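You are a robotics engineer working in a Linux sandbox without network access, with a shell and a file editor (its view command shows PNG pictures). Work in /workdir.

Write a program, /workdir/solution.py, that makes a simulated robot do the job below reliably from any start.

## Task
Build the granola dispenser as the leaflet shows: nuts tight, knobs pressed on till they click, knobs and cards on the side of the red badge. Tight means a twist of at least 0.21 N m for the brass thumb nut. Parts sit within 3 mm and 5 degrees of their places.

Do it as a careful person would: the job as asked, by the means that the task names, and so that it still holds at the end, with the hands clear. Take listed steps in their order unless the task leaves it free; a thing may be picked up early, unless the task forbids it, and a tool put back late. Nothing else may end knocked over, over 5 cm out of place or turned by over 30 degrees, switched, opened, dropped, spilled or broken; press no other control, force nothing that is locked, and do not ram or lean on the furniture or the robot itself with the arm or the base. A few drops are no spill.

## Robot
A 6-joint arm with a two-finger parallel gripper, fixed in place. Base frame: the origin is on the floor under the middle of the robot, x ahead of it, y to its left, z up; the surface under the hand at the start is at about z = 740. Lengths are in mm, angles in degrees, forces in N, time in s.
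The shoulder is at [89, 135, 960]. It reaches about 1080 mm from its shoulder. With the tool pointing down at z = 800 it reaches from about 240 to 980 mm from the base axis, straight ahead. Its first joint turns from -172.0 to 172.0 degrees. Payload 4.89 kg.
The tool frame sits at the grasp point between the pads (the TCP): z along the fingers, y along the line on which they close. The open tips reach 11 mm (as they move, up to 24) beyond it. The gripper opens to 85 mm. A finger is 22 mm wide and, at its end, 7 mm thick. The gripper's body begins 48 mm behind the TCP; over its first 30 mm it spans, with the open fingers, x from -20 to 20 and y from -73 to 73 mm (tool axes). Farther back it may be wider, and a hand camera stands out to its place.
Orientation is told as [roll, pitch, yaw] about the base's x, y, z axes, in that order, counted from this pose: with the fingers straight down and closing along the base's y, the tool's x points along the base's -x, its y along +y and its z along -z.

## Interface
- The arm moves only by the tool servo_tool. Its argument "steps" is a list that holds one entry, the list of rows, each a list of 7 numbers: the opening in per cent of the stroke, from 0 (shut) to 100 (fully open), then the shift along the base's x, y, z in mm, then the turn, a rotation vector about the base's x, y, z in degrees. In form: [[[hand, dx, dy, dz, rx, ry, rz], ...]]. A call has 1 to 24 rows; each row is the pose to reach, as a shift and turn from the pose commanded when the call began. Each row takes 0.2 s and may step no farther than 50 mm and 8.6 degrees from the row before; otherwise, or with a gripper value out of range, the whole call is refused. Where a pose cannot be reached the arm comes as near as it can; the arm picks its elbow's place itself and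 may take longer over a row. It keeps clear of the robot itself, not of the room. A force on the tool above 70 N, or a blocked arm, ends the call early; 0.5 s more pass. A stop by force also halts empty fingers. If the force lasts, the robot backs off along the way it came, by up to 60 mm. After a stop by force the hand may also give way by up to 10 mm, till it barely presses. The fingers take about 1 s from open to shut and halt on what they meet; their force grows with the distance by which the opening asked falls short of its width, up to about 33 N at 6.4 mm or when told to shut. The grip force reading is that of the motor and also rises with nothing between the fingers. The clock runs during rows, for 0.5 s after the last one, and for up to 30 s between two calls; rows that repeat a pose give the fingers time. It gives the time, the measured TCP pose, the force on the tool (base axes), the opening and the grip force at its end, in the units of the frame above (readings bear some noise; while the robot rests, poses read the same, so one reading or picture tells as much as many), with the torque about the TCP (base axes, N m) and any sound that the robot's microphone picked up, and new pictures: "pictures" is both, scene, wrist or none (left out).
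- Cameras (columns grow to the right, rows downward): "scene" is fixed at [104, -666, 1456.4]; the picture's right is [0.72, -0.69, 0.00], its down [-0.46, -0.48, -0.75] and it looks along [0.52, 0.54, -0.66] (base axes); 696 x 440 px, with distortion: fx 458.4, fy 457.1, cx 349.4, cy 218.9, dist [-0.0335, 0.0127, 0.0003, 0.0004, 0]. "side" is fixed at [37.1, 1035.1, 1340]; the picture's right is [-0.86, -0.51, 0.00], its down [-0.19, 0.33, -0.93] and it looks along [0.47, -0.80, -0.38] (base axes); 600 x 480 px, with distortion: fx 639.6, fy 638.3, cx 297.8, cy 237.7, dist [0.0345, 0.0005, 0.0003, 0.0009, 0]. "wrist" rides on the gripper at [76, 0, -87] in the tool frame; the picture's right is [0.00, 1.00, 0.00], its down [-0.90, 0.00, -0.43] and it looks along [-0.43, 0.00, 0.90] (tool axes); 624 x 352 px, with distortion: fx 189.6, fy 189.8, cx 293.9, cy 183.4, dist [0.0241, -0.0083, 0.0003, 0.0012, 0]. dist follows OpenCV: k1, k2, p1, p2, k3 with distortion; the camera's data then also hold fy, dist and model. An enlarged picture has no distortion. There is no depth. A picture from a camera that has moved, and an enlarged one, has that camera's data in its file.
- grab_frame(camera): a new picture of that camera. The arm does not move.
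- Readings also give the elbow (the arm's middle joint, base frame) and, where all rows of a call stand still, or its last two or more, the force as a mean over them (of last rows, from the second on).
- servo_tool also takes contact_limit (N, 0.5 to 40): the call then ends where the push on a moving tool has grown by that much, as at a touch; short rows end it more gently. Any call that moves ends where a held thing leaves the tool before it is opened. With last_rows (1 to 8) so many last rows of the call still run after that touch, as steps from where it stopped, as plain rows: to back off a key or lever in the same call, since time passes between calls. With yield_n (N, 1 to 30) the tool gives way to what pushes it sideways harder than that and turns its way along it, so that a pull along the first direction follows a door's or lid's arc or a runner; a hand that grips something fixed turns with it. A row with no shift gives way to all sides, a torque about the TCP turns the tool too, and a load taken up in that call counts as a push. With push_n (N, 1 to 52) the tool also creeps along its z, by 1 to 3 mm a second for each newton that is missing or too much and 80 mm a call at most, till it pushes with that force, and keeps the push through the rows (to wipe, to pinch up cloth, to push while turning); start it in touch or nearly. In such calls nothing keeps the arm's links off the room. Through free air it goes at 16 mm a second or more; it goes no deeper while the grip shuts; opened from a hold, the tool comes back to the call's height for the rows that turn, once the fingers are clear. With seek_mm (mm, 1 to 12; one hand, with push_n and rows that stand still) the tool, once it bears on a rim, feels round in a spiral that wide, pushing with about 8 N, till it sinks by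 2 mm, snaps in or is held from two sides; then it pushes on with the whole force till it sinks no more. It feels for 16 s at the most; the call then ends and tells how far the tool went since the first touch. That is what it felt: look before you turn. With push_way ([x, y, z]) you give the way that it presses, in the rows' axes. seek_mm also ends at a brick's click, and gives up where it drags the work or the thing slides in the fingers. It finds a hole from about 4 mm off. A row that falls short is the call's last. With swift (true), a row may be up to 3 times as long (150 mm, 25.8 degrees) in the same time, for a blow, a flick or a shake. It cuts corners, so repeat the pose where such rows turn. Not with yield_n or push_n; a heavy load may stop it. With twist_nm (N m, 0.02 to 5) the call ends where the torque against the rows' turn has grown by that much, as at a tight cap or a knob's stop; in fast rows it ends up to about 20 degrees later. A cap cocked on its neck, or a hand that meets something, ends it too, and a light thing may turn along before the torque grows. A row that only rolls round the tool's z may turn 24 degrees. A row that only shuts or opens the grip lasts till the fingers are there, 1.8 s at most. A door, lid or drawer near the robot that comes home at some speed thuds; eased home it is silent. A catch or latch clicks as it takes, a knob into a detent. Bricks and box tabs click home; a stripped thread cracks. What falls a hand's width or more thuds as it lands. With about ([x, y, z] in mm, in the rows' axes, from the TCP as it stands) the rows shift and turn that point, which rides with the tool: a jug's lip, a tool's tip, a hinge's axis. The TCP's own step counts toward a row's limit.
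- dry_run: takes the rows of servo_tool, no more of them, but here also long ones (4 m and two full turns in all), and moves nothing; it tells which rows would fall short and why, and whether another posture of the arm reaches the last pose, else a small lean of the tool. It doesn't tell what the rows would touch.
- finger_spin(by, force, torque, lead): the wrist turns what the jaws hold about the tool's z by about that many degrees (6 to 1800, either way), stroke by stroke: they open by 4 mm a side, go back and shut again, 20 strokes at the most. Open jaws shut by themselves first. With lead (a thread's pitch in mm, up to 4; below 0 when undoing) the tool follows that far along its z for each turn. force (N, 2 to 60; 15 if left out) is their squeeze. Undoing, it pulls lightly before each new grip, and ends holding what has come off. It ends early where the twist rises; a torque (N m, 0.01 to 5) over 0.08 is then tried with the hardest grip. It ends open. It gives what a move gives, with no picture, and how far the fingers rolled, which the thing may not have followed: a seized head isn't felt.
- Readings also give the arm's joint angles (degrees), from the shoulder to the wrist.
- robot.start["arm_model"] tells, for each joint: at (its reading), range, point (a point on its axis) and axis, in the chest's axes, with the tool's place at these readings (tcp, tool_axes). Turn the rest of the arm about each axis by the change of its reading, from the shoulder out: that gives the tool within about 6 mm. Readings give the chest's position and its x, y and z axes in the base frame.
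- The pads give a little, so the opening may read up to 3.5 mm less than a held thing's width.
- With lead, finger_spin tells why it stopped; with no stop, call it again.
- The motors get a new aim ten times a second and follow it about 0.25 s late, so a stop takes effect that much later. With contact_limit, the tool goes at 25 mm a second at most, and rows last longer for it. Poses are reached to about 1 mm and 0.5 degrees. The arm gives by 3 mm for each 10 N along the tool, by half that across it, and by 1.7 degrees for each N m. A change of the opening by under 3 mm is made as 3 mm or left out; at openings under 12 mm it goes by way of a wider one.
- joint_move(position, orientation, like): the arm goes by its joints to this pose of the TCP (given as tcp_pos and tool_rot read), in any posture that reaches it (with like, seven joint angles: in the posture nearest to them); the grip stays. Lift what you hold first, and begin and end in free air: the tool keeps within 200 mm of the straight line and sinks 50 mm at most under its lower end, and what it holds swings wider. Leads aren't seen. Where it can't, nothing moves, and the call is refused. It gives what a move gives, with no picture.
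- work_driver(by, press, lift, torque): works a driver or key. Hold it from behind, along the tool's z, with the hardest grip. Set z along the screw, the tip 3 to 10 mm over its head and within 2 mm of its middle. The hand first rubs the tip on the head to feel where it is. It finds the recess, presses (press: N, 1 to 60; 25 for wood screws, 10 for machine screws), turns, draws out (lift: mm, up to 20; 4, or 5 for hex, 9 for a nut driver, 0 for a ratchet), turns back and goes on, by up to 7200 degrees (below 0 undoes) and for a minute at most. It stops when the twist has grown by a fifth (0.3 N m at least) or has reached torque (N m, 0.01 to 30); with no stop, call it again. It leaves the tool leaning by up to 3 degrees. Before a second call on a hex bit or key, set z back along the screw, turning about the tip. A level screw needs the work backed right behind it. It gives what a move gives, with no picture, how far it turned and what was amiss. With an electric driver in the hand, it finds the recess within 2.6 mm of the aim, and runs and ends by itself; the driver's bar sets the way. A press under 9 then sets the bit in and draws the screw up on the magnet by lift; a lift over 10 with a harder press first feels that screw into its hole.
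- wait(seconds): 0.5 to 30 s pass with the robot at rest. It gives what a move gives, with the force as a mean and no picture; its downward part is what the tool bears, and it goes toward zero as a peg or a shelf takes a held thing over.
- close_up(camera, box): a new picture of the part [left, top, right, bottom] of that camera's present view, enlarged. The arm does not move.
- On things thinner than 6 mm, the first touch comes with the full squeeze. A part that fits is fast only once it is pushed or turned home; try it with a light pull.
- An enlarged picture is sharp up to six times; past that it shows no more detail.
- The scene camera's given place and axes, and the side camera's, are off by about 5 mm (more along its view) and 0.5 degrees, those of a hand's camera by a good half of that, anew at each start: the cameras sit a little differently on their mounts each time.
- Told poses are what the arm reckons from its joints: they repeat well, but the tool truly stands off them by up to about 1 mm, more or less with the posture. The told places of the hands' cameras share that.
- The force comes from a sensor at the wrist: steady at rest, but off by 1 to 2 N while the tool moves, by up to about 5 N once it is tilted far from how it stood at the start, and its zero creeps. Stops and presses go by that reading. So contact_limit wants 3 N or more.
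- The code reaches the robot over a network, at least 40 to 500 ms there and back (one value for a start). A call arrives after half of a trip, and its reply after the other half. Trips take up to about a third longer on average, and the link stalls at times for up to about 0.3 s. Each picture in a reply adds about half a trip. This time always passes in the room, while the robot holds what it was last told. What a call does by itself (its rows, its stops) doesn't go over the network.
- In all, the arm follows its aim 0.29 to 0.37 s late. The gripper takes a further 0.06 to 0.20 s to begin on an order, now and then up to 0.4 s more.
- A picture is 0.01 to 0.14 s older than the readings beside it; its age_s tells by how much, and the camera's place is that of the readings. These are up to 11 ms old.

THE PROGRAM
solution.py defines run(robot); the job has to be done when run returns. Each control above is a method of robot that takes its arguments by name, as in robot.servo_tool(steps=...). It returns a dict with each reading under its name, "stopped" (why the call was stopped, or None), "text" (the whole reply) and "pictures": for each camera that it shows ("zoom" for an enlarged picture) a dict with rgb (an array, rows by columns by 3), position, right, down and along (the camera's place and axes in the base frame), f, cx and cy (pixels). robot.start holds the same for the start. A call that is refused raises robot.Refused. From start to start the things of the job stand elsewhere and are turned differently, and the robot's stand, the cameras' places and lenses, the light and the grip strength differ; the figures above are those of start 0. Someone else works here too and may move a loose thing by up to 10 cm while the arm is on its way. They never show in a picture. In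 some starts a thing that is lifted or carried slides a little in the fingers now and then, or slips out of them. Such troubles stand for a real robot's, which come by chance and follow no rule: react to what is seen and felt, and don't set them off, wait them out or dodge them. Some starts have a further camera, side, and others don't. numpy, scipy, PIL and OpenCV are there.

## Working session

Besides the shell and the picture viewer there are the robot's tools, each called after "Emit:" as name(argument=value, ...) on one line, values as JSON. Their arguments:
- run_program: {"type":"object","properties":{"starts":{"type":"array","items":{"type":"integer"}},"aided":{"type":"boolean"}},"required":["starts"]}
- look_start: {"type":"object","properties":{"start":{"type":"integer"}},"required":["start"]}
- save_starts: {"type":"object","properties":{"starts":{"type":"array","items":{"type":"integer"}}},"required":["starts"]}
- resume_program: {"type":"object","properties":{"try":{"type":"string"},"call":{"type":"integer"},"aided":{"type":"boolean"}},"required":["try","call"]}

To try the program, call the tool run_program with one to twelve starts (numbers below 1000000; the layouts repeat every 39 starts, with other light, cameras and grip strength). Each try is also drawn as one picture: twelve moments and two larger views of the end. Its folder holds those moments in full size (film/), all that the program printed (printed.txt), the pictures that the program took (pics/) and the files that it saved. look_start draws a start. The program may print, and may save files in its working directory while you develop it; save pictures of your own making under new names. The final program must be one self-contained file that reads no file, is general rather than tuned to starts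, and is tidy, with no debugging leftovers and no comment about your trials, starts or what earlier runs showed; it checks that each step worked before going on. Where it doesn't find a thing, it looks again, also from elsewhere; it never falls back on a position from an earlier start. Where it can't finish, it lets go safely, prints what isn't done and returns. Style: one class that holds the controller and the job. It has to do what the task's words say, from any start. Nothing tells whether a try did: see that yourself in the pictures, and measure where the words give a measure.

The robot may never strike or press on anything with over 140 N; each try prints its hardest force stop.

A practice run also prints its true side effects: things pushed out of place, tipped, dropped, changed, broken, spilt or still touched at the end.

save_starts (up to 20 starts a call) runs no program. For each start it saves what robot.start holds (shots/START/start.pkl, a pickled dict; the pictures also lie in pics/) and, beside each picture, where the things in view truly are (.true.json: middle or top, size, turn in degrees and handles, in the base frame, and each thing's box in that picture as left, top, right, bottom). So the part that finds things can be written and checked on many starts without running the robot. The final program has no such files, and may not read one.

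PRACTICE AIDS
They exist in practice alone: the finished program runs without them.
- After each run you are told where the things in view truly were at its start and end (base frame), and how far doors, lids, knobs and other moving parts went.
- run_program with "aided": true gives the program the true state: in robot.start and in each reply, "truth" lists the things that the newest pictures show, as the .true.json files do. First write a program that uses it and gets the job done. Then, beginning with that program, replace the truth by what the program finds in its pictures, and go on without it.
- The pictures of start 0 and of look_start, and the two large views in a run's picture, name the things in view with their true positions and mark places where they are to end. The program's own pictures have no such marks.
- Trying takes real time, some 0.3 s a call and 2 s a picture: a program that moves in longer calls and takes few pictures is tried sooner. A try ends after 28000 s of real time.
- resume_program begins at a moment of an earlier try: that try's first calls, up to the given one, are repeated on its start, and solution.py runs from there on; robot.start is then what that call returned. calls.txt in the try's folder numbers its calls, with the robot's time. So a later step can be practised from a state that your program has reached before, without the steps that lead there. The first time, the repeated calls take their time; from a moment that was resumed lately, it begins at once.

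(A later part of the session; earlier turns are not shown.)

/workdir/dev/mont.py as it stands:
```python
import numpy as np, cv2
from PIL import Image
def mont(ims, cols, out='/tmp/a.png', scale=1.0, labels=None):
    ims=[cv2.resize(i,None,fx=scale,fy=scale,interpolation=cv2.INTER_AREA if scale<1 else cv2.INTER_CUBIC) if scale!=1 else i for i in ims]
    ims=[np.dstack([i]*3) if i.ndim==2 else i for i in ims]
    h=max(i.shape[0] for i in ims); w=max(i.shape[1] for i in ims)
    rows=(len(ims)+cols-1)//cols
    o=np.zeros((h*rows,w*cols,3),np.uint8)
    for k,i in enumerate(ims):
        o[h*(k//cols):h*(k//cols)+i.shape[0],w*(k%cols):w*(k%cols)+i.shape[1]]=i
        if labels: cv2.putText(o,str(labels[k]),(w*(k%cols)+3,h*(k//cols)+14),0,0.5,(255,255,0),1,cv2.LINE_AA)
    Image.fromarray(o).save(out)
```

View /tmp/a.png

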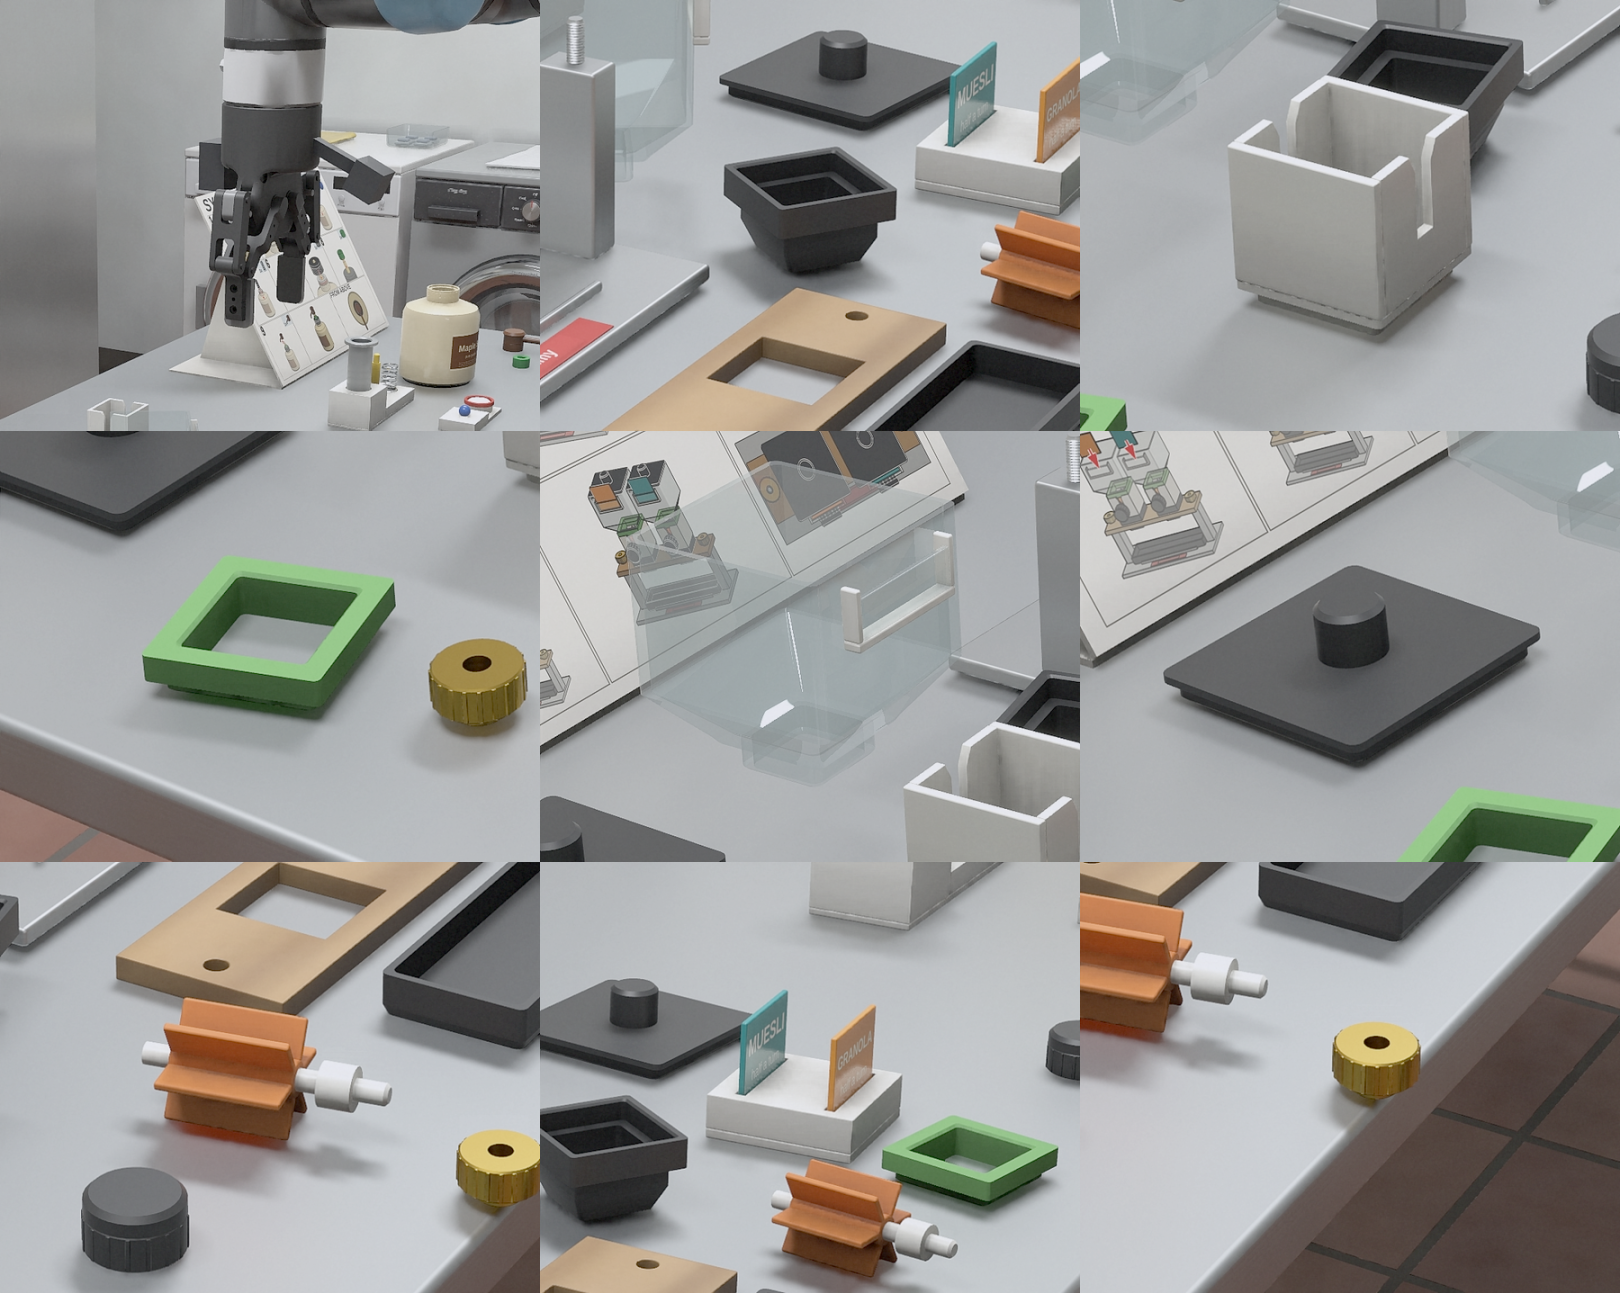

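View /tmp/b.png

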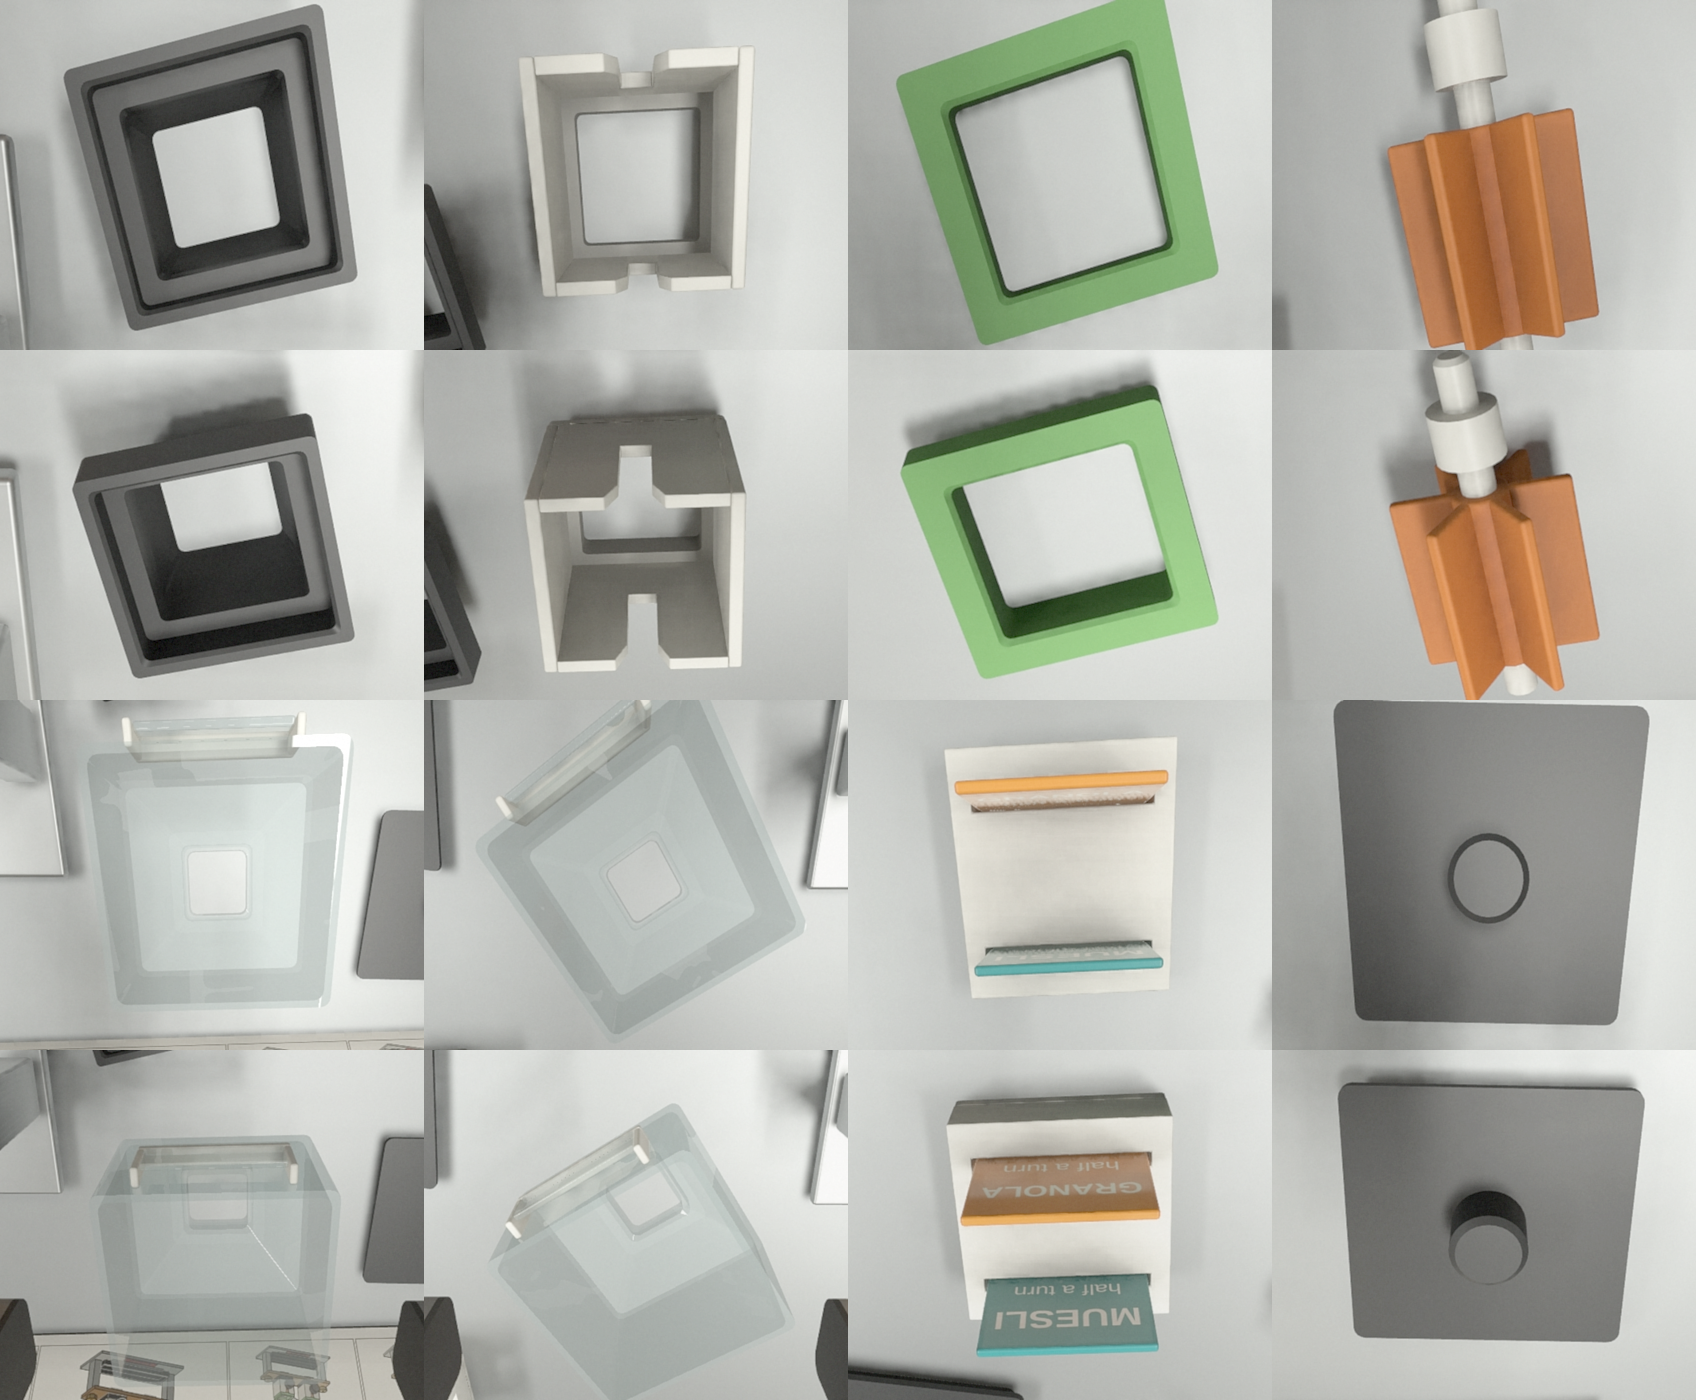

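```bash
cd /workdir; cat > dev/rect.py <<'E'
import numpy as np, cv2, pickle, sys
sys.path.insert(0,'/workdir/dev')
from mont import mont
def proj(p,P):
    d=np.asarray(P,float)-p['position']; z=d@p['along']
    x,y=d@p['right']/z,d@p['down']/z
    if 'dist' in p:
        r=x*x+y*y; k=p['dist']; s=1+k[0]*r+k[1]*r*r
        x,y=x*s+2*k[2]*x*y+k[3]*(r+2*x*x),y*s+k[2]*(r+2*y*y)+2*k[3]*x*y
    return np.stack([p['cx']+p['f']*x,p['cy']+p.get('fy',p['f'])*y],-1)
def rect(p,o,a,b,ha,hb,s,grid=10,gam=0.7):
    A,B=np.meshgrid(np.arange(-ha*s,ha*s+1)/s,-np.arange(-hb*s,hb*s+1)/s)
    uv=proj(p,np.array(o)+A[...,None]*a+B[...,None]*b).astype(np.float32)
    im=cv2.remap(p['rgb'],uv[...,0],uv[...,1],cv2.INTER_CUBIC)
    im=(255*(im/255.)**gam).astype(np.uint8)
    if grid:
        for g in range(-200,201,grid):
            for h in range(-200,201,grid):
                x,y=int((g+ha)*s),int((hb-h)*s)
                if 0<=x<im.shape[1] and 0<=y<im.shape[0]: cv2.drawMarker(im,(x,y),(255,0,0) if g and h else (0,0,255),cv2.MARKER_CROSS,4)
    return im
def ax(yaw):
    c,s=np.cos(np.radians(yaw)),np.sin(np.radians(yaw)); return np.array([c,s,0]),np.array([-s,c,0])
E
python3 -c "
import sys; sys.path.insert(0,'dev')
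from rect import *
m=pickle.load(open('runs/006_start0/meas.pkl','rb'))
print(m['chute_top']['position'],m['chute_top']['f'])
ims=[rect(m['stand_top'],[735,-50,746],*ax(-90),140,80,4),rect(m['bridge_top'],[608,-49,750],*ax(-91),140,45,4)]
Image=None
cv2.imwrite('/tmp/a.png',np.vstack(ims+[rect(m['catcher_top'],[520,-50,757],*ax(-90),140,40,4)])[...,::-1])
mont([m[k]['rgb'] for k in ['stand_side','stand_obl','knob_top','nut_top','knob_obl','nut_obl']],2,'/tmp/b.png')
"
```

```text
[696.  133.5 967.7] 746.9
```

View /tmp/a.png

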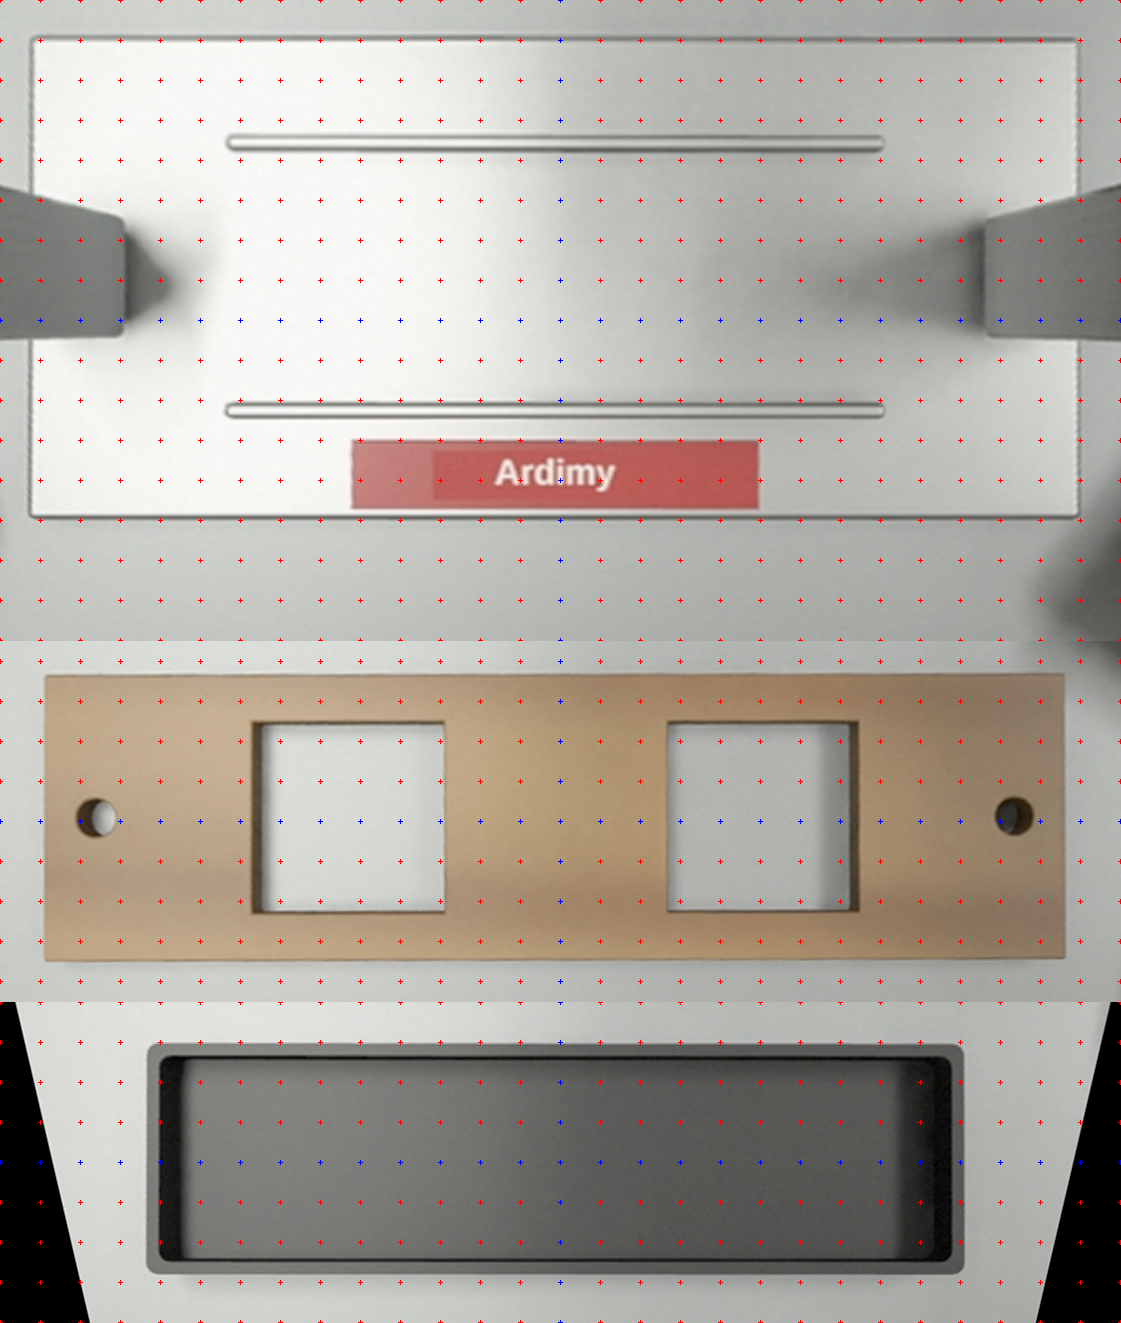

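View /tmp/b.png

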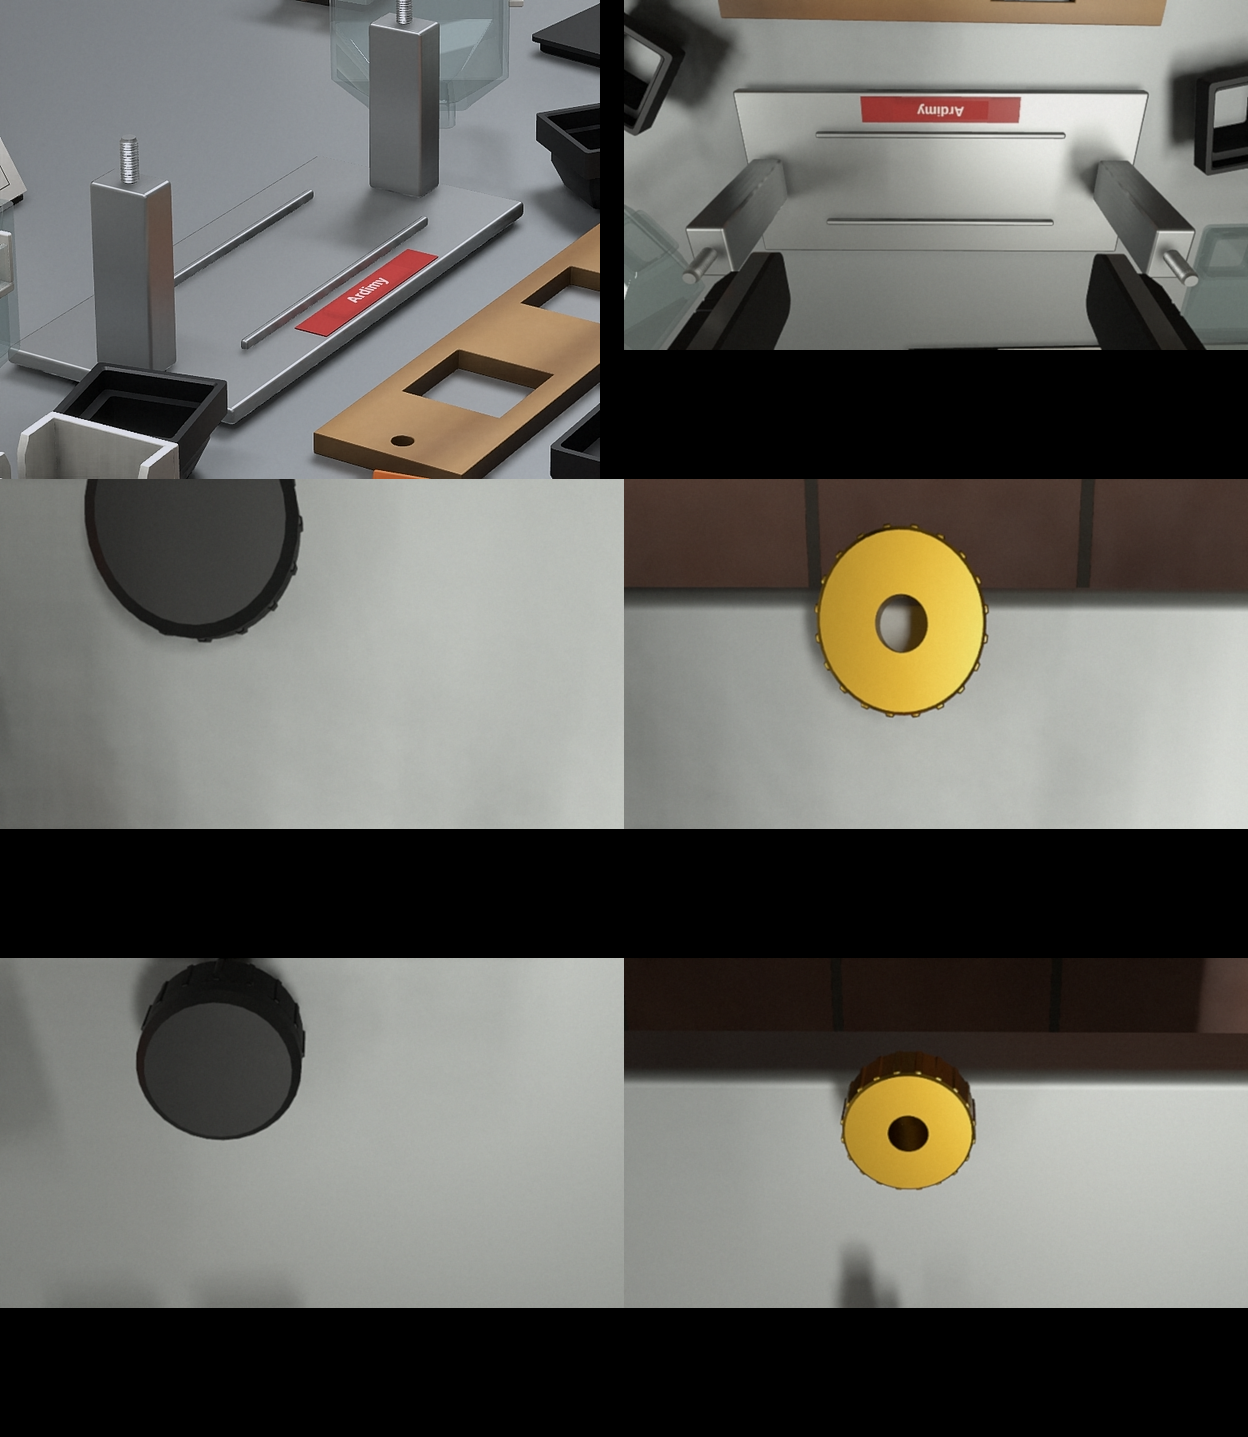

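```bash
cd /workdir; python3 -c "
import sys; sys.path.insert(0,'dev')
from rect import *
m=pickle.load(open('runs/006_start0/meas.pkl','rb'))
o=np.array([1.0,1.3,0])
Z=np.array([0,0,1.])
def side(k,c,yaw,off,h,hz,s,face):
    a,b=ax(yaw)
    if face=='front': return rect(m[k],np.array(c)+off*b,a,Z,h,hz,s)
    return rect(m[k],np.array(c)+off*a,-b,Z,h,hz,s)
ims=[rect(m['chute_top'],o+[696,134,776],*ax(-77),35,35,6),rect(m['housing_top'],o+[660,225,801],*ax(-88),35,35,6),rect(m['seal_top'],o+[686,373,755],*ax(106),35,35,6),rect(m['wheel_top'],o+[546,141,759],*ax(-79),42,42,5),
side('housing_obl',o+[660,225,770],-88,-29,35,35,6,'front'),side('chute_obl',o+[696,134,760],-77,-29,35,35,6,'front'),rect(m['hopper_top'],o+[804,166,844],*ax(-88),60,60,3.5),side('hopper_obl',o+[804,166,800],-88,-50,52,52,4,'front')]
mont(ims,4)
"
```

```text
(no output)
```

View /tmp/a.png

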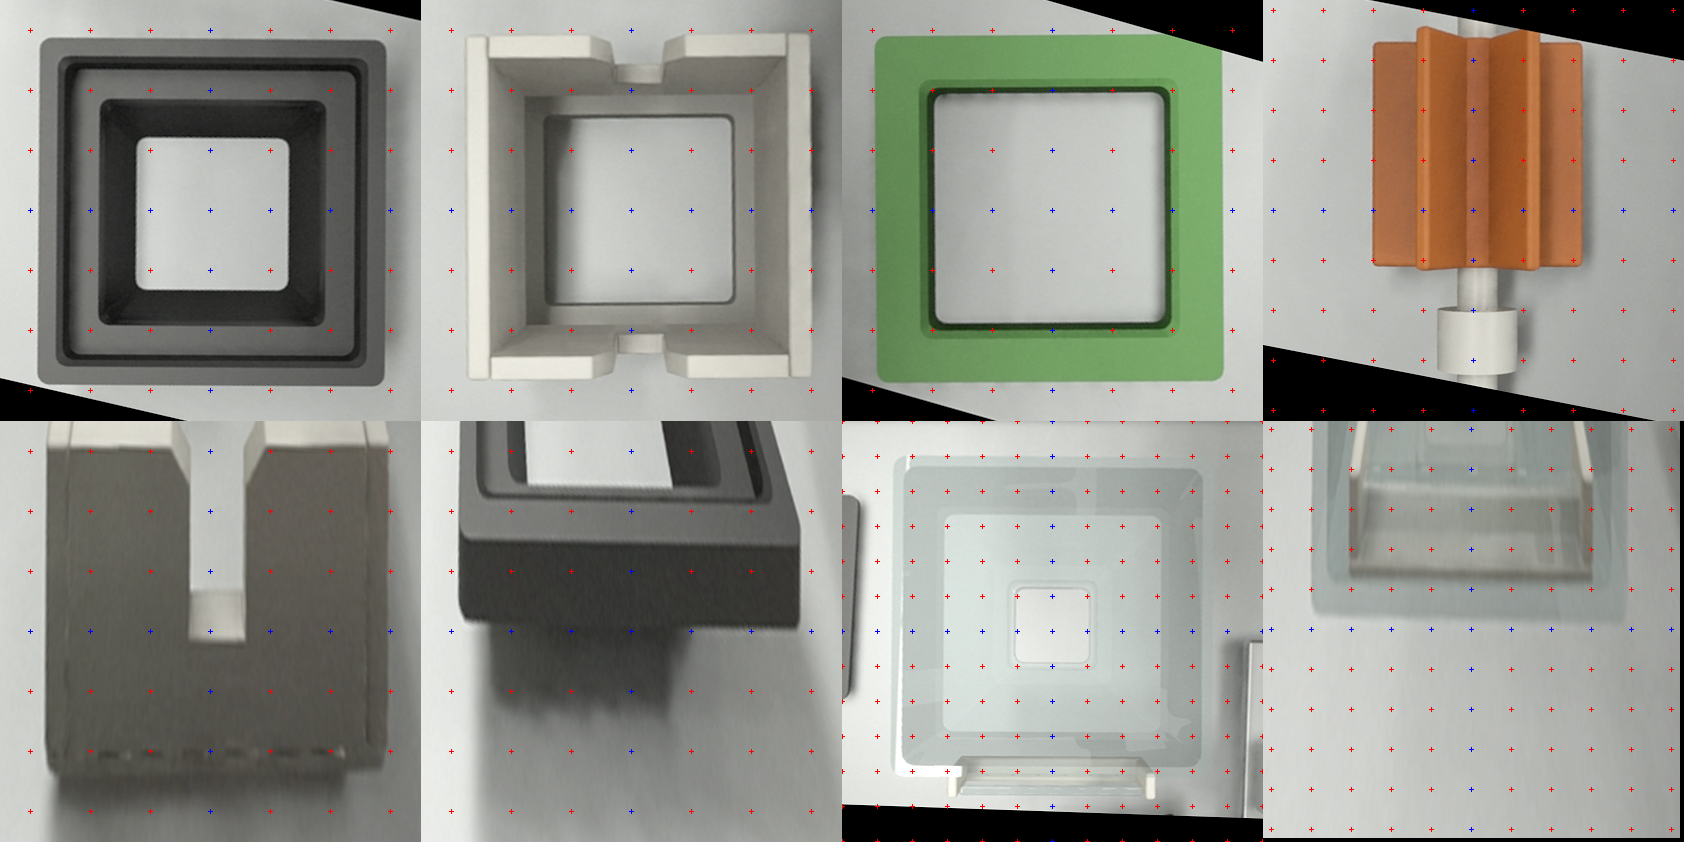

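```bash
cd /workdir; cat > solution.py <<'E'
import numpy as np, pickle, cv2
from scipy.spatial.transform import Rotation as Rot
def run(robot):
    out=[]
    S=robot.start['pictures']
    off=S['wrist']['position']-np.array(robot.start['tcp_pos'])
    def proj(p,P):
        d=np.array(P,float)-p['position']; z=d@p['along']
        x,y=d@p['right']/z,d@p['down']/z
        r=x*x+y*y; k=p['dist']; s=1+k[0]*r+k[1]*r*r
        return p['cx']+p['f']*x*s,p['cy']+p['f']*y*s,z
    def z(cam,p,P,size,name,r0):
        u,v,d=proj(p,P); H,W=p['rgb'].shape[:2]
        h=min(max(size*p['f']/d/2,H/12),H/2); w=h*W/H
        u=np.clip(u,w,W-w); v=np.clip(v,h,H-h)
        r = robot.close_up(camera=cam, box=[int(u-w),int(v-h),int(u+w),int(v+h)])
        out.append((name,r['pictures']['zoom'],{k:r0[k] for k in('tcp_pos','tool_rot','width','joint angles','elbow')}))
        return r
    def look(name,P,size,yaw,pitch,dist):
        R=Rot.from_euler('xyz',[0,pitch,yaw],degrees=True).as_matrix()
        ray=R@np.array([np.sin(np.radians(10)),0,-np.cos(np.radians(10))])
        t=np.array(P)-ray*dist-R@off
        try: robot.joint_move(position=list(map(float,t)),orientation=[0,pitch,yaw])
        except robot.Refused as e: print(name,yaw,pitch,e); return
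        r=robot.wait(seconds=0.5)
        R=Rot.from_euler('xyz',r['tool_rot'],degrees=True).as_matrix()
        p=dict(S['wrist']); p['position']=np.array(r['tcp_pos'])+R@off
        for k in('right','down','along'): p[k]=R@S['wrist'][k]
        return z('wrist',p,P,size,name,r)
    for yaw,pitch in((0,10),(90,10),(170,10),(-90,10),(0,-30),(90,-25),(-90,-25)):
        r=look('bridge',[608,-49,750],280,yaw,pitch,300)
    print({k:v for k,v in r.items() if k not in('pictures','truth')})
    for yaw,pitch in((0,10),(0,-30),(-90,-20),(90,-20)):
        look('stand',[745,-50,780],290,yaw,pitch,300)
    for yaw,pitch in((0,-30),(60,-25)):
        look('post',[745,65,830],60,yaw,pitch,200)
    parts={'catcher':([520,-50,748],220),'chute':([666,-236,758],100),'housing':([660,225,770],110),'seal':([532,-344,747],95),'hopper':([798,-277,792],170),'lid':([745,-430,754],140),'wheel':([537,-230,759],110),'cards':([623,-364,765],120),'knob':([545,232,750],60),'nut':([462,150,748],60)}
    for k,(P,s) in parts.items():
        for yaw,pitch in((0,10),(30,-45),(-60,-45),(110,-30)):
            if k in('catcher','nut','knob','seal','wheel') and yaw==30: yaw=60
            look(k,P,s,yaw,pitch,330 if pitch<-40 else 270)
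    pickle.dump(out,open('meas.pkl','wb'))
E
```

```text
(no output)
```

Emit:
run_program(starts=[0])

```text
start 0: the program ran to its end; ended at 254 s after 155 calls; force stops 0; side effects: none; picture: runs/007_start0/film.png
truly, at the start (base frame, mm): crumb catcher middle [520.0, -50.0, 748.0], turned -90.0 degrees; wooden bridge middle [608.0, -49.0, 745.0], turned -91.0 degrees; dispenser chute middle [696.0, 134.0, 758.0], turned -77.0 degrees; wheel housing middle [660.0, 225.0, 770.0], turned -88.0 degrees; hopper seal middle [686.0, 373.0, 747.0], turned 106.0 degrees; clear hopper middle [804.0, 166.0, 792.0], turned -88.0 degrees; hopper lid middle [818.0, 301.0, 754.0], turned -91.0 degrees; paddle wheel middle [546.0, 141.0, 759.0], turned -79.0 degrees; orange granola card middle [601.0, -365.0, 771.0], turned -87.0 degrees; dispenser chute middle [666.0, -236.0, 758.0], turned -126.0 degrees; wheel housing middle [936.0, -423.0, 770.0], turned -177.0 degrees; hopper seal middle [532.0, -344.0, 747.0], turned 78.0 degrees; clear hopper middle [798.0, -277.0, 792.0], turned -58.0 degrees; hopper lid middle [745.0, -430.0, 754.0], turned -98.0 degrees; paddle wheel middle [537.0, -230.0, 759.0], turned -98.0 degrees; teal muesli card middle [645.0, -363.0, 771.0], turned -87.0 degrees
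truly, at the end (base frame, mm): crumb catcher middle [520.0, -50.0, 748.0], turned -90.0 degrees; wooden bridge middle [608.0, -49.0, 745.0], turned -91.0 degrees; dispenser chute middle [696.0, 134.0, 758.0], turned -77.0 degrees; wheel housing middle [660.0, 225.0, 770.0], turned -88.0 degrees; hopper seal middle [686.0, 373.0, 747.0], turned 106.0 degrees; clear hopper middle [804.0, 166.0, 792.0], turned -88.0 degrees; hopper lid middle [818.0, 301.0, 754.0], turned -91.0 degrees; paddle wheel middle [546.0, 141.0, 759.0], turned -79.0 degrees; orange granola card middle [601.0, -365.0, 771.0], turned -87.0 degrees; dispenser chute middle [666.0, -236.0, 758.0], turned -126.0 degrees; wheel housing middle [936.0, -423.0, 770.0], turned -177.0 degrees; hopper seal middle [532.0, -344.0, 747.0], turned 78.0 degrees; clear hopper middle [868.0, -323.0, 792.0], turned -57.0 degrees; hopper lid middle [745.0, -430.0, 754.0], turned -98.0 degrees; paddle wheel middle [537.0, -230.0, 759.0], turned -98.0 degrees; teal muesli card middle [645.0, -363.0, 771.0], turned -87.0 degrees
{'stopped': None, 'text': '1.93 times; it has an f, cx and cy of its own', '1.93 times; it has an f, cx and cy of its own': ''}
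hopper 110 -30 it found no way there; nothing moved
lid 110 -30 it found no way there; nothing moved
```

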